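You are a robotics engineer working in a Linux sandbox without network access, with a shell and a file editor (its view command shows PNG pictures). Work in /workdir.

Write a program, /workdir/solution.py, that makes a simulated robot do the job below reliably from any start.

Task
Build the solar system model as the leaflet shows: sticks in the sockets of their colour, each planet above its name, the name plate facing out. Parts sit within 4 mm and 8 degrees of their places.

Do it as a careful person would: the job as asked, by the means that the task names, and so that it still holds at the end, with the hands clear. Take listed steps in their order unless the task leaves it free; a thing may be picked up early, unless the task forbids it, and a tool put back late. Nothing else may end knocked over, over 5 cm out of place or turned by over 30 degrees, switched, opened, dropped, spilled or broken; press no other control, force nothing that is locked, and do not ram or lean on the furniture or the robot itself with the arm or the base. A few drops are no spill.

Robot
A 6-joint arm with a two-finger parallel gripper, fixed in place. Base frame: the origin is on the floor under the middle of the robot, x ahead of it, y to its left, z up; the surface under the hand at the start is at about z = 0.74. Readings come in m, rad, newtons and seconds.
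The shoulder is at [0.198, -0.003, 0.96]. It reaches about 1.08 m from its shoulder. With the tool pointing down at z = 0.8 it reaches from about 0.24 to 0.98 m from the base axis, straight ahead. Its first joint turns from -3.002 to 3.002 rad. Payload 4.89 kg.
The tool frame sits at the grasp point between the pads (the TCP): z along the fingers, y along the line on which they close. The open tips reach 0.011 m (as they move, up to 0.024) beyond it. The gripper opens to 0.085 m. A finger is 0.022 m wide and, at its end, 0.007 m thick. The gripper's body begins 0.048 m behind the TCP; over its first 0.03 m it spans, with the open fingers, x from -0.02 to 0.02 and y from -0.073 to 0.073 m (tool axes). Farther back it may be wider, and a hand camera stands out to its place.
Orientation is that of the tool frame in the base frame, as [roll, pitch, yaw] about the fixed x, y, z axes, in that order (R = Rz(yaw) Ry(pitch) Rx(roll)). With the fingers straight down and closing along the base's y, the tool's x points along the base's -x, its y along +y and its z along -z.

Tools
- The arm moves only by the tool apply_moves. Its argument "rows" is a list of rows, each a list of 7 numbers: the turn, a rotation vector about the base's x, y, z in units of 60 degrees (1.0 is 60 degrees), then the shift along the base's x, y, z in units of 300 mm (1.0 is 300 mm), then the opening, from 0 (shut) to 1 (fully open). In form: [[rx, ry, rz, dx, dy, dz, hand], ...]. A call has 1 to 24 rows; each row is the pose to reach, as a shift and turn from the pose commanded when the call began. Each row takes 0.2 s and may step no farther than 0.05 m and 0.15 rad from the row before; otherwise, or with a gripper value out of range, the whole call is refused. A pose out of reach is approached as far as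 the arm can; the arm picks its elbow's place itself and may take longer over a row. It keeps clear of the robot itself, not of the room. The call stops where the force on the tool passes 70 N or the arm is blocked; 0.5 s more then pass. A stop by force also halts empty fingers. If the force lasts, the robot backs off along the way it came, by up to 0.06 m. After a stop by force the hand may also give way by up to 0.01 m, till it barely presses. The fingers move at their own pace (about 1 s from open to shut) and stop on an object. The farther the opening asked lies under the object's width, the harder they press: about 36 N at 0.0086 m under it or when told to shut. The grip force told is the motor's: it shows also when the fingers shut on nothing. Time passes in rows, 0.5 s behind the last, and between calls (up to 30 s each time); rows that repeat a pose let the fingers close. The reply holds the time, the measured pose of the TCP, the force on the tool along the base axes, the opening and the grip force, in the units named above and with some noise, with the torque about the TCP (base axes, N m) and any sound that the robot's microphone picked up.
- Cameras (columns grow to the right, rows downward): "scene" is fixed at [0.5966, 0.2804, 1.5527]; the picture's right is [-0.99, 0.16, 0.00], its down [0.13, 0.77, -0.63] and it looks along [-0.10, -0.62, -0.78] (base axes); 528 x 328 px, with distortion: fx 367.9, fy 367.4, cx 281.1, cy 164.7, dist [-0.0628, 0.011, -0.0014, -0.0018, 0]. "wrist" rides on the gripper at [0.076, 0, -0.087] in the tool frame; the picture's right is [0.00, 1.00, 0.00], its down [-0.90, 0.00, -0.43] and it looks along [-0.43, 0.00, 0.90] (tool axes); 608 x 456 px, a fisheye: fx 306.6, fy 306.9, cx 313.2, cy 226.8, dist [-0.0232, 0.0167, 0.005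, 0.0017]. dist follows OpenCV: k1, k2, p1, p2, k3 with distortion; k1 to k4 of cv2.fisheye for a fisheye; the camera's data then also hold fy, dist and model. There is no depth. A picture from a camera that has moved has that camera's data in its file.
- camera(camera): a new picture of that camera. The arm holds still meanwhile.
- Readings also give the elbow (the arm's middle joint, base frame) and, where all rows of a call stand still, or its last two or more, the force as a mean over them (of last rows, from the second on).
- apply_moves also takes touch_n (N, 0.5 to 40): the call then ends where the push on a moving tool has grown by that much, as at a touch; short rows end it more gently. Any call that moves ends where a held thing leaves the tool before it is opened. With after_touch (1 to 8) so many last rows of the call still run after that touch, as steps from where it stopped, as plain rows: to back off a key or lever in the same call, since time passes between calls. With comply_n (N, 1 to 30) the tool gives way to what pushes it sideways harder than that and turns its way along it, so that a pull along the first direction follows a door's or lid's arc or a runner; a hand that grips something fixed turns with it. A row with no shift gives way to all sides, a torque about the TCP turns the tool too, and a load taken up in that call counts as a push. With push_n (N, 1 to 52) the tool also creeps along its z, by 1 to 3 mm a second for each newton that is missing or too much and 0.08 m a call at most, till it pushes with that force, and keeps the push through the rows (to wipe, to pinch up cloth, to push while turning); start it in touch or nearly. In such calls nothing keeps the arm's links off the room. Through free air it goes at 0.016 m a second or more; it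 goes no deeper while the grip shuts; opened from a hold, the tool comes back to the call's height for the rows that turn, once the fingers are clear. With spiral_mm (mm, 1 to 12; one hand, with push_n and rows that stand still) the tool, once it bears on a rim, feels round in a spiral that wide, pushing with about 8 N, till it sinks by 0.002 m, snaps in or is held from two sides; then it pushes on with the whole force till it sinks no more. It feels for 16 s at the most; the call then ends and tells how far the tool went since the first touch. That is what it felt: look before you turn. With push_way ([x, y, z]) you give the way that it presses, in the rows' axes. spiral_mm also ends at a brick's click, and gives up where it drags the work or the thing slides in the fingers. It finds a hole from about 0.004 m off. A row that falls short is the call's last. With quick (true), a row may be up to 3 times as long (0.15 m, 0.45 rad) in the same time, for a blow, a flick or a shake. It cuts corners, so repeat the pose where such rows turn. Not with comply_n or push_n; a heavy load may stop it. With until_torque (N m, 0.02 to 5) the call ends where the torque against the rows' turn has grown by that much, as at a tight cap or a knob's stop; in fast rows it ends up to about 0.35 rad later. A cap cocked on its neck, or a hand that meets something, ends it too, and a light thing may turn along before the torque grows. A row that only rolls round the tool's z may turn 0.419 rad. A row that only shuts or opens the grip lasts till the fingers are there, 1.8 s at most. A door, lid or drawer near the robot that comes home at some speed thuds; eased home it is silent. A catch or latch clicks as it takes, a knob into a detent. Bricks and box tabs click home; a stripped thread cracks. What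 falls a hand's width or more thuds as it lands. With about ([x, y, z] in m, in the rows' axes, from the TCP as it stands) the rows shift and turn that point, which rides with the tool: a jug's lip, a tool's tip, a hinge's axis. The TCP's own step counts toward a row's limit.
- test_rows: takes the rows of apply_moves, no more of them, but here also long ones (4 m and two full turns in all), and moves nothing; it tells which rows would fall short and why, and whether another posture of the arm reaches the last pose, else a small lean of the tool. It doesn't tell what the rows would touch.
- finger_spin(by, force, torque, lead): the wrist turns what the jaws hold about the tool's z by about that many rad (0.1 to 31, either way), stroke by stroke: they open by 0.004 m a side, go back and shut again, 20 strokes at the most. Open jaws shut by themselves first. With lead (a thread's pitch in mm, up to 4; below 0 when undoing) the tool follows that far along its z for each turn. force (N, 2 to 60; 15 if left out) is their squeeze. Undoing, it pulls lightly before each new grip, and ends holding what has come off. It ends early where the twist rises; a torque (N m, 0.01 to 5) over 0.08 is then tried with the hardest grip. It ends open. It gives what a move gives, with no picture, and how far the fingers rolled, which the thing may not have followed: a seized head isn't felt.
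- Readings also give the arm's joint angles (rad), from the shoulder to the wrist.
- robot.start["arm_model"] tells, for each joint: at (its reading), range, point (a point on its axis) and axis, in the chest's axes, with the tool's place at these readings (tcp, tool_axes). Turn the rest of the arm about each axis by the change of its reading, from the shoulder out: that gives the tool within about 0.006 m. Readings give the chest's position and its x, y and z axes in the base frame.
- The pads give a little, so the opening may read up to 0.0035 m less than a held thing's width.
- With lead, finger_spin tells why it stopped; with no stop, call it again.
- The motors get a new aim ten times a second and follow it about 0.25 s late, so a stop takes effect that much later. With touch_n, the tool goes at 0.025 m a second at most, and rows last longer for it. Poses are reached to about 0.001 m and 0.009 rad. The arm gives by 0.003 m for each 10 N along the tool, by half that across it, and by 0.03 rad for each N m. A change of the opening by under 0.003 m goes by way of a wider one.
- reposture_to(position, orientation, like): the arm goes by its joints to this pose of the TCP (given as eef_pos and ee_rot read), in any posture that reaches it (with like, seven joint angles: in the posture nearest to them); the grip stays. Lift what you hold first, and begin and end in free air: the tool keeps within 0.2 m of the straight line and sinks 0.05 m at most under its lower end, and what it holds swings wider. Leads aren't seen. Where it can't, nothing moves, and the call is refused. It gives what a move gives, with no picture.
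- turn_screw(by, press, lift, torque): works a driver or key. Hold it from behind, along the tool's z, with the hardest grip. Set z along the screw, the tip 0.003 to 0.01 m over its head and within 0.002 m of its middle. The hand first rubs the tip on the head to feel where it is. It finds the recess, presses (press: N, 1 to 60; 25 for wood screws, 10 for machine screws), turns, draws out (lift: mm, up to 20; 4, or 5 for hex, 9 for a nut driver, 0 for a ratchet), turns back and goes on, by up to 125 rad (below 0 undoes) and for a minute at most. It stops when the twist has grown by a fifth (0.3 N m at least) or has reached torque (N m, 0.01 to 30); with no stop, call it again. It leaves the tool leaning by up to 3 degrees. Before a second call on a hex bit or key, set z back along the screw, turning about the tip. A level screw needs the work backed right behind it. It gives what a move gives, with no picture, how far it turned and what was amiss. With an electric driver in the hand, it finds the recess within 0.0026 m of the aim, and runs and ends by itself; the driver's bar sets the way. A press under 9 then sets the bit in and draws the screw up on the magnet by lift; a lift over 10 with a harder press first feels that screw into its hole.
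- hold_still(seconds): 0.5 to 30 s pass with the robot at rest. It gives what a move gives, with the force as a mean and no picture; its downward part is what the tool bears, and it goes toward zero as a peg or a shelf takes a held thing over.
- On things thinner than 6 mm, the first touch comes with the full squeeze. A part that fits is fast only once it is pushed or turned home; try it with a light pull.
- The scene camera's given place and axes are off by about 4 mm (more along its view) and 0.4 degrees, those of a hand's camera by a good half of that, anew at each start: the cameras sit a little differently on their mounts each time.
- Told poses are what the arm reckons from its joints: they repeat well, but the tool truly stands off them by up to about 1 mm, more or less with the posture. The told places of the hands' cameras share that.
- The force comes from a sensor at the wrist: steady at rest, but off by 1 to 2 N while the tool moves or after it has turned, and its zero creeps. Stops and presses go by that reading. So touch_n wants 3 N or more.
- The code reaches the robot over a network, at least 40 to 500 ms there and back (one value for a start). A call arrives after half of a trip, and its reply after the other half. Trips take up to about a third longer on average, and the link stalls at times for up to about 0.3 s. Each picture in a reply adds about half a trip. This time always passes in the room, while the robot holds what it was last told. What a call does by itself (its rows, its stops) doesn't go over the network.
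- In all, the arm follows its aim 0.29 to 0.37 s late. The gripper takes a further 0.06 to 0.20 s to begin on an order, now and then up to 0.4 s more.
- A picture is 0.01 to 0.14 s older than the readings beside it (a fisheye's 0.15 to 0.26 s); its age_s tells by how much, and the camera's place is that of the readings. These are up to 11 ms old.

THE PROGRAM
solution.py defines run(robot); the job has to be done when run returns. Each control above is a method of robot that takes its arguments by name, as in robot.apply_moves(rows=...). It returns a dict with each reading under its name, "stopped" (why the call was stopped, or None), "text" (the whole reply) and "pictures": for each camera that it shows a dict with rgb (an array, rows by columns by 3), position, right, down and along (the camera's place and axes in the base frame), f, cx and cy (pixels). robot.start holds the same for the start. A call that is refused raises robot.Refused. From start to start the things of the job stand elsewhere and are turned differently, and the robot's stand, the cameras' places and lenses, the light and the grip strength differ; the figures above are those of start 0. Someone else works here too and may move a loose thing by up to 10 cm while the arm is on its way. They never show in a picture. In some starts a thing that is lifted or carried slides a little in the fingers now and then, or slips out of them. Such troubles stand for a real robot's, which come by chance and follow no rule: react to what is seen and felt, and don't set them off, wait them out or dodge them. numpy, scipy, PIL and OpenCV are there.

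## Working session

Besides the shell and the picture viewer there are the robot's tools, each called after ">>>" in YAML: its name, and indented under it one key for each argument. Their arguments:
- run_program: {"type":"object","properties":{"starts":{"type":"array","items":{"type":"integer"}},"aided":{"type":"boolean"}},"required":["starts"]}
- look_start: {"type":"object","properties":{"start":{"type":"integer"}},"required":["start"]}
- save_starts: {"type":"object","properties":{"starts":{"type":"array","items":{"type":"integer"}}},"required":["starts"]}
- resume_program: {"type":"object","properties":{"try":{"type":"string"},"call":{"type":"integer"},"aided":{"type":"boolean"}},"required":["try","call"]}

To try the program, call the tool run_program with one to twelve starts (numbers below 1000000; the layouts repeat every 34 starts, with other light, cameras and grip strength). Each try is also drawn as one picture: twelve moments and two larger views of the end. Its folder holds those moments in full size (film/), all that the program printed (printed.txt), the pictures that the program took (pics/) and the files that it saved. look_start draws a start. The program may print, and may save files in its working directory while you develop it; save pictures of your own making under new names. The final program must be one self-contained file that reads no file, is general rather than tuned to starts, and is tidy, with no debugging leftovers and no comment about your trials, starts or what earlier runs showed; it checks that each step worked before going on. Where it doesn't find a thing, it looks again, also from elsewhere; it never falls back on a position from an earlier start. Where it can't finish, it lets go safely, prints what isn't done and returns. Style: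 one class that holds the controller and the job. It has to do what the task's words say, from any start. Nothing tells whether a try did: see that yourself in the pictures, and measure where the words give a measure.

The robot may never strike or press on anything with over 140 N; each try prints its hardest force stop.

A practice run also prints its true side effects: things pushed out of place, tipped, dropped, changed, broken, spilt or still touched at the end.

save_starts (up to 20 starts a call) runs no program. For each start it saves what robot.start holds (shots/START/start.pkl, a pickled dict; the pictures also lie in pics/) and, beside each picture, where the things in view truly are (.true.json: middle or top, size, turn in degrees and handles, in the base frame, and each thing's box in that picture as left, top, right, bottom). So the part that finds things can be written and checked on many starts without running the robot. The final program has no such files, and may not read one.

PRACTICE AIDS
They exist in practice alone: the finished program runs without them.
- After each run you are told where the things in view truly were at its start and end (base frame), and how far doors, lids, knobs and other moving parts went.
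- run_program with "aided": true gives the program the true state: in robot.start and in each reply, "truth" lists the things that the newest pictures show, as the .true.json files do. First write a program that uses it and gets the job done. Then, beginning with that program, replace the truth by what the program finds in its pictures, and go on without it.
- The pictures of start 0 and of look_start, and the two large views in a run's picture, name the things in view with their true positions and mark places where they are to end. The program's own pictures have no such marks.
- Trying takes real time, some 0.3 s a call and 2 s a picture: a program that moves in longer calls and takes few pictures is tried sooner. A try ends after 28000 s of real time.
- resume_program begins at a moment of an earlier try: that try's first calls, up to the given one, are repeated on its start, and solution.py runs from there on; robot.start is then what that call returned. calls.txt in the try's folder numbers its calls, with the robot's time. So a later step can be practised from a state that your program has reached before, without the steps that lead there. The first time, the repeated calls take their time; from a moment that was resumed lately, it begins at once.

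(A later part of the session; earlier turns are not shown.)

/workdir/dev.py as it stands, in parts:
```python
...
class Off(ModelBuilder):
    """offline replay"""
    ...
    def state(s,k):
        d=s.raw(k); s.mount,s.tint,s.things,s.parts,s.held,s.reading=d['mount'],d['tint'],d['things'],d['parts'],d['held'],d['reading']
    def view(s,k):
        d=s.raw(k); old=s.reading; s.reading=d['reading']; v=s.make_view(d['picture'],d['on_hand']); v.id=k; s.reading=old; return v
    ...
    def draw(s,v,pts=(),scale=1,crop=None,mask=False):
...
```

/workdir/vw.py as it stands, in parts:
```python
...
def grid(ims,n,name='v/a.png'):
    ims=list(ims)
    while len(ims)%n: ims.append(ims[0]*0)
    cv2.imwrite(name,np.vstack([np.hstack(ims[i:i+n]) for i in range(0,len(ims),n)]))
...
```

```bash
cd /workdir; cat src/70_hand.py src/90_job.py
```

```text
    # ------------------------------------------------------------------ taking hold

    @staticmethod
    def grip_spot(part, axes):
        """The point of a part between the pads, and how far the finger tips may pass it."""
        if part.kind == "stick":
            return part.centre + (part.half - 0.015) * axes[:, 2], min(0.018, 2 * part.half - 0.04)
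        if part.kind == "plate":
            return part.centre + (part.half - 0.007) * axes[:, 2], 0.005
        return part.centre, 0.012 if part.kind == "ball" else 0.006

    @staticmethod
    def tip_drop(depth, pitch):
        """How far the lowest corner of a finger tip lies under the gripped point."""
        return depth * np.cos(pitch) + PAD_HALF * np.abs(np.sin(pitch))

    def gripping_boxes(self, width, gap):
        """The room that the hand takes while it shuts from this gap to this width."""
        return np.vstack([self.hand_boxes(width), self.hand_boxes(gap)[:8]])

    def grip_sides(self, part, axes):
        """The headings from which the pads meet a part squarely, each with the part's width there."""
        if part.kind == "plate":
            along = np.arctan2(axes[1, 0], axes[0, 0])
            sides = [(along + np.pi / 2, PLATE[0]), (along - np.pi / 2, PLATE[0])]
            return sides + [(along, PLATE[1]), (along + np.pi, PLATE[1])] * int(abs(axes[2, 1]) < 0.3)
        width = 2 * (COLLAR_RADIUS if part.name == "Saturn" else part.radius)
        headings = np.arctan2(axes[1, 2], axes[0, 2]) + np.radians(np.arange(0, 360, 15))
        any_side = part.kind == "ball" and part.name != "Saturn"
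        return [(heading, width) for heading in headings if any_side or abs(axes[:, 2] @ self.spin(heading)[:, 1]) < 0.15]

    def ends_of_grip(self, part, inner, depth):
        """What can be done with a part whose axes in the hand are these: rows of (cost, upward, direct).

        Upward is the direction in the hand that will point up. Direct means straight to the part's place."""
        def pitch_for(upward):
            return np.arctan2(-upward[0], -upward[2])

        def possible(upward):
            return PITCHES[0] - 0.03 < pitch_for(upward) < PITCHES[-1] + 0.03 and abs(upward[1]) < 0.3

        axis, upright = inner[:, 2], part.axes[2, 2] > 0.99
        if part.kind != "ball" or upright:
            if possible(axis):
                return [(abs(pitch_for(axis)), axis, True), (4 + abs(pitch_for(axis)), axis, False)]
            flat = part.kind == "plate" and part.axes[2, 2] < -0.5
            return [(8, face, False) for face in (inner[:, 1], -inner[:, 1]) if flat and possible(face)]
        pitches = np.linspace(PITCHES[0], PITCHES[-1], 96)
        pitches = pitches[self.tip_drop(depth, pitches) < part.radius - 0.0012]
        upwards = np.column_stack([-np.sin(pitches), 0 * pitches, -np.cos(pitches)])
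        tilts = np.arccos(np.clip(upwards @ axis, -1, 1))
        costs = np.where(tilts < 0.6 * np.arcsin(FLAT_RADIUS / part.radius), 8 * tilts,
                         np.where(tilts > 1.1, 3 + 4 * tilts, np.inf)) + 0.5 * np.abs(pitches)
        return [(costs.min(), upwards[costs.argmin()], False)] if len(costs) and costs.min() < np.inf else []

    def grips(self, part):
        """The ways to take hold of a part, as options."""
        options = []
        turned = part.kind == "ball" and part.axes[2, 2] <= 0.99
        for axes in [part.axes] + [part.axes * [1, -1, -1]] * (part.kind in ("stick", "ring")):
            spot, deepest = self.grip_spot(part, axes)
            height = spot[2] - self.ground(spot)
            if turned:
                deepest = np.sqrt(np.clip((part.radius - 0.002) ** 2 - PAD_HALF ** 2, 0.004 ** 2, deepest ** 2))
            for heading, width in self.grip_sides(part, axes):
                boxes = {gap: self.gripping_boxes(width, gap) for gap in (width + 0.012, width + 0.007)}
                for pitch in PITCHES:
                    tool = self.downward(heading, pitch)
                    most = min(deepest, (height - 0.0012 - self.tip_drop(0, pitch)) / np.cos(pitch))
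                    for depth in {most, min(most, 0.004)}:
                        if part.kind == "ball" and depth < 0.0035:
                            continue
                        position = spot - (self.finger_reach(width) - depth) * tool[:, 2]
                        for cost, upward, direct in self.ends_of_grip(part, tool.T @ axes, depth):
                            held = Bag(part=part, centre=(part.centre - position) @ tool, axes=tool.T @ axes, width=width,
                                       spot=(spot - position) @ tool, upward=upward, direct=direct)
                            cost += abs(pitch) + 0.8 * (depth < most) + 0.5 * (width == PLATE[0])
                            options += [Bag(position=position, axes=tool, boxes=boxes[gap], gap=gap, held=held, cost=cost + 0.7 * rank)
                                        for rank, gap in enumerate(boxes)]
        return options

    def usable_grips(self, part):
        """The grips, best first, that clear the table and let the hand get to the part's place too."""
        spheres = self.obstacles(part.name)
        for grip in self.ranked(self.grips(part), spheres):
            if self.headroom(grip.position, grip.axes, grip.boxes) > 0.001:
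                if not grip.held.direct or next(self.ranked(self.seat_options(grip.held), spheres), None):
                    yield grip

    def level_axes(self):
        """The tool's axes with its lean taken out."""
        return self.swing(self.axes[:, 2], -UP) @ self.axes

    def measure_below(self, part):
        """Measures the part under the open hand. Gives it as it lies now, or None if it is not where it was."""
        view = self.look()
        turn = (1e-3,) * 3 if part.kind == "ball" else (0.01, 0.01, 0.03)
        fitted = self.fit_part(part, [view], (0.003, 0.003, 0.0002), turn, 0.006)
        shift = np.linalg.norm(fitted.centre - part.centre)
        self.note("  hover", fitted.centre, fitted.centre - part.centre, fitted.axes[:, 2], fitted.share, fitted.contrast)
        if not self.is_seen(fitted) or shift > 0.003:
            return None
        return self.fit_part(part, part.views + [view] * 2, (0.002,) * 3, turn, 0.002) if part.views and shift < 0.002 else fitted

    def reach_down(self, position, axes, to_ground):
        """Lowers the open hand to a grip; for a thin part, until the finger tips feel the ground. Tells whether it got there."""
        self.slide(np.append(position[:2], self.position[2]), axes)
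        if self.slide(position + 0.004 * to_ground * UP, axes, step=0.005, touch_n=6) and to_ground:
            if not self.slide(position - 0.003 * UP, axes, step=0.0007, touch_n=3):
                self.note("  ground", self.position - position, self.reading["wrist_force"])
                self.slide(self.position + 0.0004 * UP, axes)
        self.note("  at grip", self.position - position, self.reading["wrist_force"])
        return self.position[2] < position[2] + 0.002

    def pick(self, part):
        """Takes hold of a part and lifts it clear. Tells whether it is in the hand."""
        top = self.part_spheres(part)[:, 2:].sum(1).max()
        spot, deepest = self.grip_spot(part, part.axes * np.sign(part.axes[2, 2] + 1e-9))
        grip = self.go_over(self.usable_grips(part), top - spot[2] + deepest + 0.022)
        if grip is None:
            return False
        self.note("grip", part.name, grip.position, self.lean_and_heading(grip.position, grip.axes), "room", grip.room, "gap", grip.gap, "direct", grip.held.direct, grip.held.upward)
        fitted = self.measure_below(part)
        if fitted is None:
            return False
        change = fitted.axes @ part.axes.T
        spot = grip.position + grip.axes @ grip.held.spot
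        position = grip.position + fitted.centre + change @ (spot - part.centre) - spot
        axes = self.spin(self.turn_vector(change)[2]) @ grip.axes
        inner = axes.T @ change @ grip.axes @ grip.held.axes
        part.centre, part.axes = fitted.centre, fitted.axes
        if self.reach_down(position, axes, spot[2] - self.ground(spot) < 0.007):
            self.set_opening(0)
            self.note("  shut", self.reading["finger_gap"], self.reading["wrist_force"])
            if max(grip.held.width - 0.004, 0.002) < self.reading["finger_gap"] < grip.held.width + 0.002:
                self.held = self.squared(self.altered(grip.held, centre=(part.centre - self.position) @ self.axes, axes=inner))
            else:
                self.set_opening(grip.gap)
        part.views, part.kept = [], False
        self.slide(self.position + 0.025 * UP, step=0.008)
        return self.still_holding()

    def squared(self, held):
        """How a part sits once the pads have centred it and turned it flat against them."""
        if held.part.kind != "ball":
            lever = (held.centre - held.spot) @ held.axes
            if held.part.kind == "plate":
                normal = held.axes[:, np.abs(held.axes[1]).argmax()]
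                held.axes = self.swing(normal, np.sign(normal[1]) * np.array([0, 1.0, 0])) @ held.axes
            else:
                held.axes = self.swing(held.axes[:, 2], self.unit(held.axes[:, 2] * [1, 0, 1])) @ held.axes
            held.centre = held.spot + held.axes @ lever
        held.centre[1] = 0.0
        return held

    def in_hand(self):
        """The held part, with its pose brought up to date."""
        part = self.held.part
        part.centre, part.axes = self.position + self.axes @ self.held.centre, self.axes @ self.held.axes
        return part

    def still_holding(self):
        if self.held is not None and self.reading["finger_gap"] < max(self.held.width - 0.006, 0.0015):
            self.note("lost", self.in_hand().name, self.position)
            self.lose()
        return self.held is not None

    def lose(self):
        """Notes that the held part has left the hand, to lie somewhere under it."""
        part = self.in_hand()
        part.centre[2] = self.ground(part.centre) + part.radius
        self.held = None

    def measure_held(self, view):
        """Measures how the held part sits between the fingers now. Tells whether it was seen there."""
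        part, held = self.in_hand(), self.held
        turn = (1e-3,) * 3 if part.kind == "ball" else (0.008, 0.02, 0.005)
        pivot = self.position + self.axes @ held.spot
        fitted = self.fit_part(part, [view], (0.0005, 0.0006, 0.003), turn, 0.004, self.level_axes(), pivot)
        self.note("  held", (fitted.centre - part.centre) @ self.axes, self.turn_vector(fitted.axes @ part.axes.T) @ self.axes, fitted.share, fitted.contrast)
        if not self.is_seen(fitted):
            return False
        held.centre, held.axes = (fitted.centre - self.position) @ self.axes, self.axes.T @ fitted.axes
        return True

    # ------------------------------------------------------------------ putting down

    def support(self, part):
        """The part that this one rests on in the model; None for the base."""
        kind = dict(ball="stick", ring="ball").get(part.kind)
        return next((other for other in self.parts if other.kind == kind and other.seat == part.seat), None)

    def seat(self, part):
        """Where a part belongs, and how far it sinks from where it may first touch."""
        base, under = self.things["base"], self.support(part)
        if part.kind == "stick":
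            return self.place_in(base, self.socket_spot(part.seat, SOCKET_FLOOR_Z + part.half)), RIM_Z - SOCKET_FLOOR_Z
        if part.kind == "plate":
            return self.place_in(base, [0, SLOT_Y, SOCKET_FLOOR_Z + part.half]), SLOT_Z - SOCKET_FLOOR_Z
        if part.kind == "ring":
            return under.centre, 0.012
        depth = BALLS[part.name][2]
        return under.centre + under.half * under.axes[:, 2] + (part.half - depth) * UP, depth

    def carrying_pose(self, held, centre, axes):
        """The tool's pose nearest to these axes that has the held part upright at this place."""
        if held.part.kind == "plate":
            axes = self.spin(self.things["base"][2]) @ held.axes.T
        else:
            axes = self.swing(axes @ held.axes[:, 2], UP) @ axes
        return centre - axes @ held.centre, axes

    def seat_options(self, held):
        centre = self.seat(held.part)[0]
        boxes = self.gripping_boxes(held.width, held.width + 0.008)
        headings = [0] if held.part.kind == "plate" else np.radians(np.arange(0, 360, 15))
        pitch = np.arctan2(-held.axes[0, 2], -held.axes[2, 2])
        poses = [self.carrying_pose(held, centre, self.downward(heading, pitch)) for heading in headings]
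        return [Bag(position=position, axes=axes, gap=0, boxes=boxes, cost=0) for position, axes in poses]

    def measure_support(self, part, view):
        """Measures the base and what the part is to rest on. Tells whether they are where they were."""
        fit = self.fit([view], lambda x, eye: self.thing_outline("base", x, eye), self.things["base"],
                       [0.002, 0.002, 0.01, 0.0001], 0.003, self.part_spheres(self.in_hand()))
        self.note("  base", fit.values - self.things["base"], fit.share)
        under = self.support(part)
        if under is None:
            if fit.share > 0.5:
                self.move_thing("base", fit.values)
            return fit.share > 0.5
        fitted = self.fit_seated(under, [view])
        self.note("  support", fitted.centre - under.centre, fitted.axes[:, 2], fitted.share, fitted.contrast)
        if self.is_seen(fitted):
            under.centre, under.axes = fitted.centre, fitted.axes
        return self.is_seen(fitted)

    def fit_seated(self, part, views):
        """Fits a part that sits in the model, where a stick may lean a little in its socket."""
        if part.kind == "stick":
            return self.fit_part(part, views, (0.0007, 0.0007, 0.0002), (0.02, 0.02, 1e-3), pivot=part.centre - part.half * part.axes[:, 2])
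        return self.fit_part(part, views, (0.002, 0.002, 0.0005), (1e-3,) * 3 if part.kind == "ball" else (0.03,) * 3)

    def press_home(self, position, axes, entry):
        """Lowers the held part into its place, trying beside it where it meets a rim. Tells whether it went in."""
        for aim in position + TRIALS @ self.level_axes()[:, :2].T:
            self.slide(np.append(aim[:2], self.position[2]), axes, step=0.005, rest=1)
            if self.position[2] > aim[2] + entry + 0.008:
                self.slide(aim + (entry + 0.003) * UP, axes, step=0.005, touch_n=5)
            self.note("  over", self.position - position - entry * UP, self.turn_vector(self.axes @ axes.T))
            self.slide(aim - 0.004 * UP, axes, step=0.002, touch_n=4)
            self.note("  touch", self.position - position, self.reading["wrist_force"])
            before, left = np.inf, self.position[2] - position[2]
            while self.still_holding() and 0.0015 < left < before - 0.0015:
                self.follow([(self.position, self.axes)], rest=6, push_n=8, push_way=[0, 0, -1])
                self.note("  push", self.position - position, self.reading["wrist_force"])
                before, left = left, self.position[2] - position[2]
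            if not self.still_holding():
                return False
            if left < entry - 0.004:
                self.slide(self.position + 0.0005 * UP)
                return True
            self.slide(self.position + 0.005 * UP, axes)
        return False

    def let_go(self):
        """Opens the hand a little and lifts it off the part."""
        part, width = self.in_hand(), self.held.width
        self.held = None
        self.set_opening(width + 0.008)
        top = self.part_spheres(part)[:, 2:].sum(1).max()
        self.slide(np.append(self.position[:2], max(top + 0.05, self.position[2] + 0.02)), step=0.012, rest=2)

    def insert(self, part):
        """Puts the held part in its place and lets go. Tells whether that was done."""
        for _ in range(2):
            entry = self.seat(part)[1]
            rise = entry + 0.022 + dict(stick=0.5 * part.half + part.radius, ball=part.radius, ring=0.01, plate=0)[part.kind]
            option = self.go_over(self.ranked(self.seat_options(self.held), self.obstacles()), rise)
            if option is None or not self.still_holding():
                return False
            self.note("seat", part.name, option.position, self.lean_and_heading(option.position, option.axes), "room", option.room)
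            view = self.look()
            if not self.measure_held(view):
                return False
            if self.measure_support(part, view):
                position, axes = self.carrying_pose(self.held, self.seat(part)[0], self.axes)
                if self.press_home(position, axes, entry):
                    self.let_go()
                    part.centre, part.axes = self.seat(part)[0], self.spin(self.things["base"][2])
                    return True
                self.slide(position + rise * UP, axes, step=0.01)
            else:
                self.look_again()
            if not self.still_holding():
                return False
        return False

    def free_spots(self):
        """Places on the bare table with room all round, near the hand and well within reach."""
        places = self.plane(self.things["table"], 30, 0.02, TABLE_Z).reshape(-1, 3)
        places = places[self.inside("table", places) > 0.08]
        spheres = np.vstack([self.part_spheres(part) for part in self.parts if part.centre is not None and part is not self.held.part])
        room = (np.linalg.norm(places[:, None, :2] - spheres[:, :2], axis=2) - spheres[:, 3]).min(1)
        for name in self.things.keys() - {"table"}:
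            room = np.minimum(room, -self.inside(name, places) + 0.025 * (name in ("rack", "tray")))
        reach = np.linalg.norm(places[:, :2] - self.arm.hub[:2], axis=1)
        cost = (30 * np.maximum(0.09 - room, 0) + 10 * np.maximum(np.abs(reach - 0.58) - 0.17, 0) + 100 * (room < 0.05)
                + 1.5 * np.linalg.norm(places[:, :2] - self.position[:2], axis=1))
        spots = []
        for _ in range(5):
            spots.append((places[cost.argmin()], cost.min()))
            cost[np.linalg.norm(places - spots[-1][0], axis=1) < 0.06] = np.inf
        return spots

    def set_down(self, upward):
        """Stands the held part on a free place of the table, with this direction in the hand pointing up."""
        held, options = self.held, []
        tool = self.downward(0, np.arctan2(-upward[0], -upward[2]))
        tool = self.swing(tool @ upward, UP) @ tool
        boxes = self.gripping_boxes(held.width, held.width + 0.008)
        posed = self.altered(held.part, centre=np.zeros(3), axes=tool @ held.axes)
        height = (self.part_spheres(posed)[:, 2:] @ [-1, 1]).max()
        for spot, cost in self.free_spots():
            for heading in np.radians(np.arange(0, 360, 20)):
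                axes = self.spin(heading) @ tool
                options.append(Bag(position=spot + height * UP - axes @ held.centre, axes=axes, gap=0, boxes=boxes, cost=cost))
        option = self.go_over(self.ranked(options, self.obstacles(), 0.005, 0.03), 0.02)
        if option is None:
            return False
        self.note("set down", held.part.name, option.position, self.lean_and_heading(option.position, option.axes), option.room)
        lowest = option.position - min(0.006, self.headroom(option.position, option.axes, boxes) - 0.001) * UP
        if self.slide(lowest + 0.01 * UP, step=0.004, touch_n=4):
            self.slide(lowest, step=0.001, touch_n=3)
        self.note("  down", self.position - option.position, self.reading["wrist_force"])
        if self.still_holding():
            self.let_go()
        return True

    # ------------------------------------------------------------------ the job

    def move_thing(self, name, pose):
        """Notes a thing's new pose, and that the parts which it carries went with it."""
        old, self.things[name] = self.things[name], pose
        for part in self.parts:
            if part.done if name == "base" else part.kept and (part.kind == "ring") == (name == "tray"):
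                part.centre = self.place_in(pose, (part.centre - [old[0], old[1], old[3]]) @ self.spin(old[2]))
                part.axes = self.spin(pose[2] - old[2]) @ part.axes

    def look_again(self):
        """Goes over the table again and notes what has been moved. Gives the pictures."""
        views = self.overview()
        for name in ("base", "rack", "tray"):
            old = self.things[name]
            if self.find_thing(name, views, old, 0.15, old[2] + np.radians(np.arange(-40, 41, 4))):
                new, self.things[name] = self.things[name], old
                self.move_thing(name, new)
        return views

    def find_again(self, part):
        """Looks for a part that is not where it was thought to be."""
        last = part.centre
        views = self.look_again()
        if part.kept and self.is_seen(self.fit_part(part, views, (0.002, 0.002, 0.0005), (0.03,) * 3)):
            return True
        part.kept = False
        return (last is not None and self.find_part(part, views, last, 0.15)) or self.find_part(part, views, self.things["table"], 0.62)

    def is_in_place(self, part, views):
        fitted = self.fit_seated(part, views)
        off = np.linalg.norm(fitted.centre - self.seat(part)[0])
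        self.note("check", part.name, fitted.centre - self.seat(part)[0], fitted.axes[:, 2], fitted.share, fitted.contrast)
        if self.is_seen(fitted) and off < 0.004:
            part.centre, part.axes = fitted.centre, fitted.axes
            return True
        return False

    def install(self, part):
        """Brings one part to its place, turning it upright on the table first where it needs that."""
        known, failures = part.centre is not None, 0
        for _ in range(14):
            if failures > 4:
                break
            if not known and not self.find_again(part):
                failures += 2
                continue
            known = (part.kept and part.kind != "plate" or self.study(part)) and self.pick(part)
            if not known:
                failures += 1
            elif self.held.direct and self.insert(part):
                part.done = True
                part.done = known = self.is_in_place(part, [self.look()])
                if part.done:
                    return
                failures += 1
            elif self.still_holding():
                self.set_down(self.held.upward)
            else:
                known = False

    def build(self):
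        views = self.survey()
        if views is None:
            return
        self.parts = self.list_parts()
        for part in self.parts:
            if part.centre is None:
                self.find_part(part, views, self.things["table"], 0.62)
        for part in self.parts:
            under = self.support(part)
            if under is None or under.done:
                self.install(part)
        self.slide(np.append(self.position[:2], OVERVIEW_Z), step=0.04)
        print("not done:", [part.name for part in self.parts if not part.done])

    def note(self, *what):
        pass
```

```bash
cd /workdir; cat dev.py ed.py vw.py t8.py; ls runs | tail -40
```

```text
import sys,os,time,pickle; sys.path.insert(0,'/workdir')
import numpy as np
from core import *
np.set_printoptions(precision=4,suppress=True,linewidth=200)
def fmt(w):
    if isinstance(w,(float,np.floating)): return f'{w:.4f}'
    return str(w)
class DevB(ModelBuilder):
    def __init__(s,robot):
        s.nv=0; s.t0=time.time(); os.makedirs('views',exist_ok=True); s.logf=open('log.txt','w'); super().__init__(robot)
    def note(s,*w): print(f"[{s.reading['clock']:.0f}s v{s.nv-1}]",*map(fmt,w),file=s.logf,flush=True)
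    def make_view(s,picture,on_hand):
        v=super().make_view(picture,on_hand); v.id=s.nv
        rd={k:x for k,x in s.reading.items() if k not in('pictures',)}
        pickle.dump(dict(picture=picture,on_hand=on_hand,reading=rd,mount=s.mount,tint=s.tint,things=s.things,parts=s.parts,held=s.held),open(f'views/{s.nv}.pkl','wb')); s.nv+=1
        return v
    def follow(s,poses,rest=0,**o):
        ok=super().follow(poses,rest,**o)
        known=('clock','eef_pos','ee_rot','wrist_force','moment','finger_gap','gripper_force','joint angles','elbow','joints allow','chest','mean force')
        ex=[l[:150] for l in s.reading['text'].split('\n') if not l.startswith(known) and 'as much as was asked' not in l]
        if ex: s.note('   reply',ex)
        return ok
    def reachable(s,poses):
        ok=super().reachable(poses)
        if not ok: s.note('   unreachable',poses[-1][0])
        return ok
class Off(ModelBuilder):
    """offline replay"""
    def __init__(s,run,k=None):
        s.run=run; st=pickle.load(open('/workdir/shots/0/start.pkl','rb')); super().__init__(Bag(start=st)); s.quiet=False
        if k is not None: s.state(k)
    def note(s,*w):
        if not s.quiet: print(*map(fmt,w))
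    def raw(s,k): return pickle.load(open(f'/workdir/runs/{s.run}/views/{k}.pkl','rb'))
    def state(s,k):
        d=s.raw(k); s.mount,s.tint,s.things,s.parts,s.held,s.reading=d['mount'],d['tint'],d['things'],d['parts'],d['held'],d['reading']
    def view(s,k):
        d=s.raw(k); old=s.reading; s.reading=d['reading']; v=s.make_view(d['picture'],d['on_hand']); v.id=k; s.reading=old; return v
    def count(s): return len(os.listdir(f'/workdir/runs/{s.run}/views'))
    def draw(s,v,pts=(),scale=1,crop=None,mask=False):
        im=v.lens['rgb'][...,::-1].copy()
        if mask: im[v.free<0.5]=im[v.free<0.5]//2+np.array([90,0,0],'uint8')
        im=cv2.resize(im,None,fx=scale,fy=scale,interpolation=cv2.INTER_CUBIC)
        for P in pts:
            if P.shape[1]>6: P=P[P[:,6]>0]
            for u in s.project(v,P[:,:3]): cv2.circle(im,tuple(np.clip(np.round((u+.5)*scale-.5),-99,9999).astype(int)),1 if scale>1.4 else 0,(255,0,255),-1)
        if crop is not None:
            c,w=crop; u=(s.project(v,np.array(c))+.5)*scale; im=cv2.getRectSubPix(im,(w,w),tuple(map(float,u)))
        return im
def truth_lines(t):
    return [f"{x['name']} {np.array(x['centre'])} tilt {x.get('tilt')} yaw {x.get('yaw')} z {x.get('foot_top_z')}" for x in t]
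class Abort(BaseException): pass
class DevT(DevB):
    """also logs the truth nearest to the part in work"""
    cur=None; only=None; cap=1500; partcap=300; stop=True; tp=None
    def go(s,**k):
        vars(s).update(k)
        try: s.build()
        except Abort as e: print('ABORT',e); s.note('ABORT',e)
    def follow(s,*a,**k):
        if time.time()-s.t0>s.cap: raise Abort('cap')
        if s.tp and time.time()-s.tp>s.partcap: raise Abort('part cap')
        return super().follow(*a,**k)
    def install(s,part):
        if s.only is not None and not any(o==part.name or o==part.kind for o in s.only): return
        s.cur=part; s.tp=time.time(); s.note('=== install',part.name); super().install(part); s.note('=== end',part.name,part.done,'real',round(time.time()-s.t0)); s.tp=None
        if s.stop and not part.done: raise Abort('failed '+part.name)
    def look(s,camera='wrist'):
        r=s.robot.camera(camera=camera); v=s.make_view(r['pictures'][camera],camera=='wrist'); t=r.get('truth')
        if t and s.cur is not None and s.cur.centre is not None:
            c=s.position+s.axes@s.held.centre if s.held else s.cur.centre
            k=min(t,key=lambda x:np.linalg.norm(np.array(x['centre'])-c))
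            if np.linalg.norm(np.array(k['centre'])-c)<0.02 and str(k)!=getattr(s,'lastt',0): s.note('      truth',truth_lines([k])[0]); s.lastt=str(k)
        return v
import re
NAMES=dict(grey='Mercury',red='Mars',cream='Venus',blue='Earth',brown='Jupiter',yellow='Saturn',teal='Uranus')
def surveyed(run):
    """offline state right after the survey, with the overview"""
    o=Off(run); L=open(f'/workdir/runs/{run}/log.txt').read()
    m=re.search(r'v(\d+)\] calibrate \[(.*?)\] (\S+) \[(.*?)\]',L); o.state(int(m.group(1))); vals=np.array(m.group(2).split(),float)
    o.things['base'],o.mount=vals[:4],vals[4:]; o.tint=np.array(m.group(4).split(),'f4')
    k=int(re.search(r'v(\d+)\] find rack',L).group(1)); views=[o.view(j) for j in range(k-4,k+1)]
    for n in ('rack','tray'): o.things[n]=o.fit_thing(n,views,o.things[n],0.004).values
    o.parts=o.list_parts(); return o,views
def sets():
    import glob
    out=[]
    for f in sorted(glob.glob('/workdir/runs/013_*/log.txt')):
        for m in re.finditer(r'SET (\w+) (\d+) (\d+) (\w+)',open(f).read()):
            out.append((f.split('/')[-2],m.group(1),int(m.group(2)),int(m.group(3)),None if m.group(4)=='None' else int(m.group(4))))
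    return out
def allsets():
    return sets()+[('010_start0',n,a,b+1,0) for n,a,b in (('Mars',124,128),('Mercury',132,136),('Earth',140,144),('Saturn',234,238),('Jupiter',352,356),('Neptune',370,374),('Uranus',492,495),('Sun',849,853))]+[('011_start0','Saturn',53,58,0)]
def sub(f,a,b,n=1):
    p='/workdir/src/'+f if not f.startswith('/') else f; s=open(p).read()
    assert s.count(a)>=1,(f,a)
    assert n==0 or s.count(a)==n,(f,a,s.count(a))
    open(p,'w').write(s.replace(a,b))
def method(f,name,new):
    """replace a whole method"""
    import re
    p='/workdir/src/'+f; s=open(p).read()
    m=re.search(r'(    @\w+\n)?    def '+name+r'\(.*?(?=\n\n+    (?:def |@|# ---|# Out)|\n*\Z)',s,re.S)
    assert m,name
    open(p,'w').write(s[:m.start()]+new.strip('\n')+s[m.end():])
import pickle,cv2,numpy as np
def L(run,n): return pickle.load(open(f'runs/{run}/{n}.pkl','rb'))['pictures']['wrist']
def crop(p,w,h,s,c=None):
    im=p['rgb'][...,::-1]; c=c or (313,227)
    x0=int(np.clip(c[0]-w//2,0,608-w)); y0=int(np.clip(c[1]-h//2,0,456-h))
    return cv2.resize(im[y0:y0+h,x0:x0+w][::-1,::-1].copy(),None,fx=s,fy=s,interpolation=cv2.INTER_CUBIC)
def grid(ims,n,name='v/a.png'):
    ims=list(ims)
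    while len(ims)%n: ims.append(ims[0]*0)
    cv2.imwrite(name,np.vstack([np.hstack(ims[i:i+n]) for i in range(0,len(ims),n)]))
def proj(p,P):
    P=np.asarray(P,float); M=np.array([p['right'],p['down'],p['along']]); q=(P-p['position'])@M.T
    k=p['dist']; r=np.hypot(q[...,0],q[...,1])+1e-12
    if p['model']=='fisheye':
        t=np.arctan2(r,q[...,2]); s=t*(1+k[0]*t**2+k[1]*t**4+k[2]*t**6+k[3]*t**8)/r
        x,y=q[...,0]*s,q[...,1]*s
    else:
        a,b=q[...,0]/q[...,2],q[...,1]/q[...,2]; r2=a*a+b*b; s=1+k[0]*r2+k[1]*r2**2+k[4]*r2**3
        x=a*s+2*k[2]*a*b+k[3]*(r2+2*a*a); y=b*s+k[2]*(r2+2*b*b)+2*k[3]*a*b
    return np.stack([p['f']*x+p['cx'],p['fy']*y+p['cy']],-1)
def start(s): return pickle.load(open(f'shots/{s}/start.pkl','rb'))
def rz(a): c,s=np.cos(a),np.sin(a); return np.array([[c,-s,0],[s,c,0],[0,0,1.]])
def ortho(p,c,yaw,z,w,h,res,gridmm=0):
    x,y=np.meshgrid(np.arange(-w/2,w/2,res),np.arange(h/2,-h/2,-res)); R=rz(yaw)
    P=np.array([c[0],c[1],z])+x[...,None]*R[:,0]+y[...,None]*R[:,1]
    uv=proj(p,P).astype('f4'); im=cv2.remap(p['rgb'][...,::-1].copy(),uv[...,0],uv[...,1],cv2.INTER_CUBIC)
    if gridmm:
        for k in np.arange(-1,1,gridmm):
            i=int(round((k+w/2)/res)); j=int(round((h/2-k)/res)); col=(0,0,255) if abs(k)<1e-6 else (0,255,255)
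            if 0<=i<im.shape[1]: im[::5,i]=col
            if 0<=j<im.shape[0]: im[j,::5]=col
    return im
from dev import *
from multiprocessing import Pool
def deg(a): return np.degrees(np.arccos(np.clip(a[2],-1,1)))
def one(x):
    run,name,a,b,t=x
    o=Off(run,a); p=[q for q in o.parts if q.name==name][0]; p.axes=np.eye(3); p.radius=BALLS[name][1]
    views=[o.view(k) for k in range(a,b)]
    f=o.fit_part(p,views,(0.004,)*3,reach=0.005); p.centre=f.centre
    s=f'{run[4:]:8}{name:8}t={t!s:4} sh {f.share:.2f} c {f.contrast:.2f} z-{(p.centre[2]-o.ground(p.centre)-p.radius)*1000:5.1f}'
    D=o.directions(3000)
    for vs in (views[:1],views[:2],views):
        t0=time.time(); h,c,w=o.pole_marks(p,vs,D); t1=time.time(); ax,e=o.band_axis(p,vs)
        s+=f' | hole {h.max():.2f}@{180-deg(D[h.argmax()]):3.0f} cap {c.max():.2f}@{deg(D[c.argmax()]):3.0f} band {e:.2f}@{deg(ax):3.0f}'
    return s+f' {t1-t0:.2f} {time.time()-t1:.2f}'
with Pool(2) as P:
    for r in P.map(one,sorted(allsets(),key=lambda x:x[1])): print(r)
002_start1
004_start0
005_start24
006_start0
007_start0
008_start0
009_start14
009_start2
010_start0
011_start0
012_start10
012_start11
012_start19
012_start24
012_start26
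012_start28
012_start4
012_start6
012_start8
012_start9
013_start10
013_start24
013_start26
013_start28
013_start4
013_start6
013_start9
```

View /workdir/start0/pics/000_scene.png

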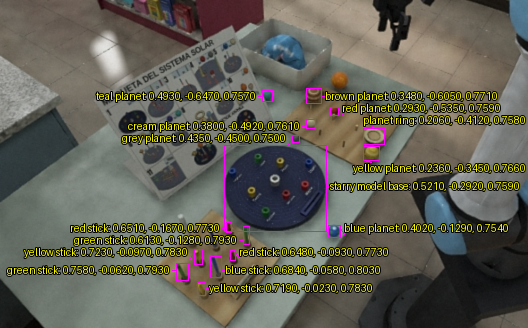

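```bash
cd /workdir; ls runs/011_start0 runs/011_start0/film | head -40; grep -n "plate" runs/011_start0/log.txt | head; tail -32 runs/011_start0/log.txt | cut -c1-220; cat solution.py
```

```text
runs/011_start0:
calls.txt
film
film.png
log.txt
pics
printed.txt
solution.py
views

runs/011_start0/film:
00_0s.png
01_29s.png
02_55s.png
03_83s.png
04_110s.png
05_142s.png
06_190s.png
07_236s.png
08_295s.png
09_371s.png
10_459s.png
11_553s.png
218:[500s v66] === install name plate
219:[504s v67] study name plate [ 0.6275 -0.038   0.765 ] 0.9688 0.7149
220:[507s v68]   side name plate [ 0.6276 -0.0381  0.7649] 0.9531 0.7168
221:[513s v69]   side name plate [ 0.6278 -0.0381  0.7648] 0.8646 0.6559
222:[517s v70]   side name plate [ 0.628 -0.038  0.765] 0.8359 0.6316
223:[523s v71]   side name plate [ 0.6278 -0.0381  0.7649] 0.8250 0.6071
224:[529s v71] grip name plate [ 0.6276 -0.038   0.7943] (array([0., 0., 0.]), np.float64(0.7769704136555422)) room 0.0102 gap 0.0170 direct True [ 0.0044  0.0174 -0.9998]
228:[541s v72] seat name plate [ 0.4384 -0.2121  0.8043] (array([-0.0025,  0.0025,  0.    ]), np.float64(0.7868573789329686)) room 0.0119
233:[551s v74] check name plate [-0.0006 -0.0008 -0.0001] [-0.0067  0.0137  0.9999] 1.0000 0.7527
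234:[551s v74] === end name plate True real 561
[470s v63]       truth planet ring [ 0.56  -0.201  0.853] tilt 0 yaw -119.0 z [0.851, 0.856]
[470s v63] check ring [-0.0003 -0.0007  0.0001] [0.0115 0.002  0.9999] 0.9219 0.8607
[470s v63] === end ring True real 473
[470s v63] === install white stick of Sun
[474s v63] grip white stick of Sun [ 0.7431 -0.1554  0.8692] (array([0., 0., 0.]), np.float64(-3.141592653589793)) room 0.0400 gap 0.0240 direct True [ 0.  0. -1.]
[474s v64]   hover [ 0.7437 -0.1552  0.8127] [0.0006 0.0002 0.    ] [-0.      0.0015  1.    ] 1.0000 0.8325
[479s v64]   at grip [ 0.0001 -0.0002 -0.0004] [0.1, 0.7, 0.6]
[480s v64]   shut 0.0118 [-0.3, 0.8, 0.9]
[486s v64] seat white stick of Sun [ 0.5209 -0.2939  0.8793] (array([0., 0., 0.]), np.float64(-3.141592653589793)) room 0.0400
[486s v65]   held [-0.0003  0.0003  0.0005] [ 0.0009 -0.0064 -0.    ] 0.9474 0.6807
[486s v65]   base [ 0.0002  0.0002  0.0022 -0.    ] 0.8812
[491s v65]   over [0.     0.     0.0032] [-0.0027 -0.0047 -0.    ]
[495s v65]   touch [ 0.0005 -0.0008 -0.0007] [0.8, 0.3, -0.1]
[500s v66] check white stick of Sun [ 0.0005 -0.0001  0.    ] [ 0.0062 -0.0009  1.    ] 0.8667 0.6583
[500s v66] === end white stick of Sun True real 510
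[500s v66] === install name plate
[504s v67] study name plate [ 0.6275 -0.038   0.765 ] 0.9688 0.7149
[507s v68]   side name plate [ 0.6276 -0.0381  0.7649] 0.9531 0.7168
[513s v69]   side name plate [ 0.6278 -0.0381  0.7648] 0.8646 0.6559
[517s v70]   side name plate [ 0.628 -0.038  0.765] 0.8359 0.6316
[523s v71]   side name plate [ 0.6278 -0.0381  0.7649] 0.8250 0.6071
[529s v71] grip name plate [ 0.6276 -0.038   0.7943] (array([0., 0., 0.]), np.float64(0.7769704136555422)) room 0.0102 gap 0.0170 direct True [ 0.0044  0.0174 -0.9998]
[529s v72]   hover [ 0.6271 -0.038   0.7649] [-0.0006  0.0001  0.    ] [-0.015   0.0087  0.9999] 1.0000 0.6783
[533s v72]   at grip [ 0.0001 -0.0009  0.0001] [-0.5, -0.1, -0.5]
[534s v72]   shut 0.0048 [-1.5, 0.9, -0.5]
[541s v72] seat name plate [ 0.4384 -0.2121  0.8043] (array([-0.0025,  0.0025,  0.    ]), np.float64(0.7868573789329686)) room 0.0119
[541s v73]   held [-0.0004  0.0002 -0.0009] [-0.0001 -0.0055  0.0013] 0.6757 0.6580
[541s v73]   base [-0.     -0.     -0.0004  0.    ] 0.8847
[544s v73]   over [0.0002 0.0003 0.0029] [0.0019 0.006  0.0008]
[546s v73]   touch [-0.0004 -0.0001  0.0004] [-0.3, 0.4, 0.5]
[551s v74] check name plate [-0.0006 -0.0008 -0.0001] [-0.0067  0.0137  0.9999] 1.0000 0.7527
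[551s v74] === end name plate True real 561
import sys; sys.path.insert(0,'/workdir')
from dev import *
NAMES=dict(grey='Mercury',red='Mars',cream='Venus',blue='Earth',brown='Jupiter',yellow='Saturn',teal='Uranus')
class C(DevT):
    def install(s,part):
        if part.kind!='ball' or part.centre is None: return
        t=[x for x in s.robot.start['truth'] if 'planet' in x['name'] and NAMES.get(x['name'].split()[0])==part.name]
        pegs=s.place_in(s.things['tray'],[[x,y,0] for x,y in PEGS]); d=np.linalg.norm(pegs[:,:2]-part.centre[:2],axis=1).min()
        s.note('ball',part.name,part.centre,'peg',d,truth_lines(t))
        if (t and t[0].get('tilt',0)<3): return
        s.cur=part; first=s.nv
        if t: part.centre=np.array(t[0]['centre'])*[1,1,0]+part.centre*[0,0,1]
        s.look_at(part, np.radians(np.arange(0, 360, 30)), 0, 0.3)
        sides = s.bearing(part.centre) + np.radians([-135, -45, 45, 135])
        for side in sides: s.look_at(part, side + np.radians([0, -20, 20]), 0.35, 0.65)
        s.note('SET',part.name,first,s.nv,t[0].get('tilt') if t else None)
    def support(s,part): return None
def run(robot):
    C(robot).go(cap=400)
```

```bash
cd /workdir; cat > t10.py <<'E'
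from dev import *
from vw import grid
o=Off('011_start0',71); p=o.parts[-1]
ims=[o.draw(o.view(k),scale=2,crop=(p.centre,360))[::-1,::-1] for k in range(67,72)]
o.state(74); p=o.parts[-1]
ims.append(o.draw(o.view(74),scale=2,crop=(p.centre,360))[::-1,::-1])
grid(ims,3)
E
python3 t10.py
```

```text
(no output)
```

View /workdir/v/a.png

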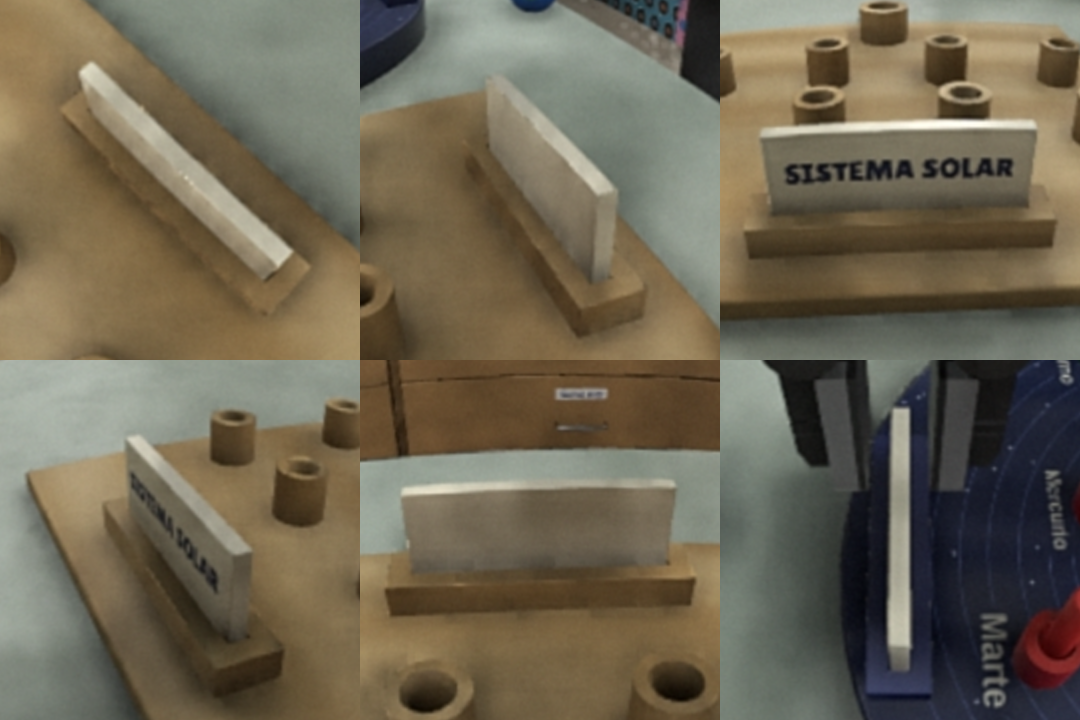

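```bash
cd /workdir; time python3 t8.py | cut -c1-52,130-200
```

```text
start24 Earth   t=131  sh 0.78 c 0.29 z- -0.4 | hole50 | hole 1.02@136 cap 0.28@ 55 band 0.28@ 49 0.09 0.17
start28 Earth   t=98   sh 0.82 c 0.43 z- -0.6 | hole82 | hole 1.12@107 cap 0.74@100 band 0.17@ 86 0.07 0.20
start0  Earth   t=0    sh 0.80 c 0.36 z- -1.7 | hole50 | hole 0.15@ 78 cap 0.80@  1 band 0.16@  2 0.12 0.43
start6  Jupiter t=101  sh 0.66 c 0.42 z- -0.5 | hole76 | hole 0.74@106 cap 0.00@  1 band 0.56@ 79 0.08 0.22
start0  Jupiter t=0    sh 0.61 c 0.41 z- -1.2 | hole 0 | hole 0.38@119 cap 0.00@  1 band 0.63@  1 0.15 0.22
start10 Mars    t=152  sh 0.82 c 0.46 z- -1.0 | hole27 | hole 1.18@157 cap 0.01@ 39 band 0.33@ 28 0.06 0.11
start4  Mars    t=152  sh 0.80 c 0.42 z-  0.6 | hole27 | hole 1.00@151 cap 0.23@109 band 0.32@ 30 0.08 0.25
start0  Mars    t=0    sh 0.92 c 0.57 z- -1.8 | hole59 | hole 0.47@ 80 cap 0.00@  1 band 0.07@ 10 0.06 0.35
start24 Mercury t=167  sh 0.65 c 0.21 z- -0.2 | hole13 | hole 1.28@171 cap 0.00@  1 band 0.25@ 12 0.09 0.23
start0  Mercury t=0    sh 0.82 c 0.53 z- -2.3 | hole61 | hole 0.47@ 67 cap 0.03@117 band 0.08@ 72 0.13 0.18
start10 Neptune t=None sh 0.89 c 0.55 z- -2.3 | hole 1 | hole 0.27@ 64 cap 0.00@  1 band 0.29@  1 0.09 0.24
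start24 Neptune t=None sh 0.93 c 0.55 z- -1.2 | hole 0 | hole 0.25@ 69 cap 0.00@  1 band 0.29@  0 0.09 0.20
start26 Neptune t=None sh 0.88 c 0.56 z- -1.0 | hole 0 | hole 0.25@ 73 cap 0.00@  1 band 0.36@  0 0.09 0.21
start28 Neptune t=None sh 0.91 c 0.53 z- -1.6 | hole 0 | hole 0.32@ 66 cap 0.00@  1 band 0.44@  0 0.11 0.16
start4  Neptune t=None sh 0.83 c 0.59 z- -0.8 | hole 2 | hole 0.30@119 cap 0.00@  1 band 0.29@  1 0.04 0.81
start6  Neptune t=None sh 0.90 c 0.51 z- -0.9 | hole 1 | hole 0.24@ 63 cap 0.00@  1 band 0.43@  0 0.11 0.17
start9  Neptune t=None sh 0.82 c 0.55 z- -1.4 | hole 1 | hole 0.22@ 63 cap 0.00@  1 band 0.38@  1 0.08 0.14
start0  Neptune t=0    sh 0.88 c 0.54 z- -1.1 | hole 2 | hole 0.22@ 62 cap 0.00@  1 band 0.38@  0 0.06 0.19
start24 Saturn  t=130  sh 0.47 c 0.22 z- -0.2 | hole50 | hole 0.70@137 cap 0.01@103 band 0.41@ 49 0.09 0.26
start4  Saturn  t=43   sh 0.58 c 0.28 z-  0.5 | hole44 | hole 0.39@ 74 cap 0.06@ 27 band 0.47@ 43 0.10 0.55
start0  Saturn  t=0    sh 0.70 c 0.49 z- -1.5 | hole 0 | hole 0.39@ 83 cap 0.00@ 62 band 0.56@  0 0.13 1.31
start0  Saturn  t=0    sh 0.76 c 0.52 z- -1.4 | hole 0 | hole 0.37@ 77 cap 0.04@ 61 band 0.56@  0 0.09 0.24
start10 Sun     t=None sh 0.83 c 0.54 z-  1.4 | hole18 | hole 0.30@ 82 cap 0.00@ 29 band 0.07@ 70 0.06 0.80
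start24 Sun     t=None sh 0.85 c 0.45 z- -0.8 | hole65 | hole 0.40@ 67 cap 0.00@ 24 band 0.06@ 21 0.10 0.11
start26 Sun     t=None sh 0.89 c 0.47 z-  2.7 | hole22 | hole 0.38@ 70 cap 0.00@ 21 band 0.09@ 21 0.13 0.34
start28 Sun     t=None sh 0.84 c 0.28 z- -1.4 | hole75 | hole 0.29@ 72 cap 0.01@ 29 band 0.07@ 40 0.07 1.00
start4  Sun     t=None sh 0.81 c 0.25 z- -0.9 | hole27 | hole 0.35@101 cap 0.00@121 band 0.08@ 28 0.07 0.18
start6  Sun     t=None sh 0.85 c 0.24 z- -1.0 | hole19 | hole 0.28@ 78 cap 0.00@105 band 0.08@ 42 0.05 0.14
start9  Sun     t=None sh 0.88 c 0.47 z- -1.7 | hole27 | hole 0.37@ 72 cap 0.00@ 10 band 0.08@ 28 0.12 0.26
start0  Sun     t=0    sh 0.80 c 0.25 z- -1.3 | hole76 | hole 0.39@ 83 cap 0.00@107 band 0.05@ 87 0.06 1.25
start26 Uranus  t=70   sh 0.83 c 0.66 z-  0.0 | hole71 | hole 0.16@ 67 cap 0.00@  1 band 0.46@ 71 0.05 0.10
start0  Uranus  t=0    sh 0.94 c 0.73 z- -1.6 | hole 1 | hole 0.19@ 84 cap 0.00@  1 band 0.56@  0 0.04 0.10
start10 Venus   t=78   sh 0.83 c 0.66 z- -1.9 | hole77 | hole 1.01@ 80 cap 0.00@  1 band 0.38@ 78 0.05 0.12
start9  Venus   t=151  sh 0.77 c 0.70 z- -0.5 | hole27 | hole 1.46@151 cap 0.00@  1 band 0.41@ 29 0.06 0.12
real	0m16.266s
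user	0m31.327s
sys	0m0.421s
```

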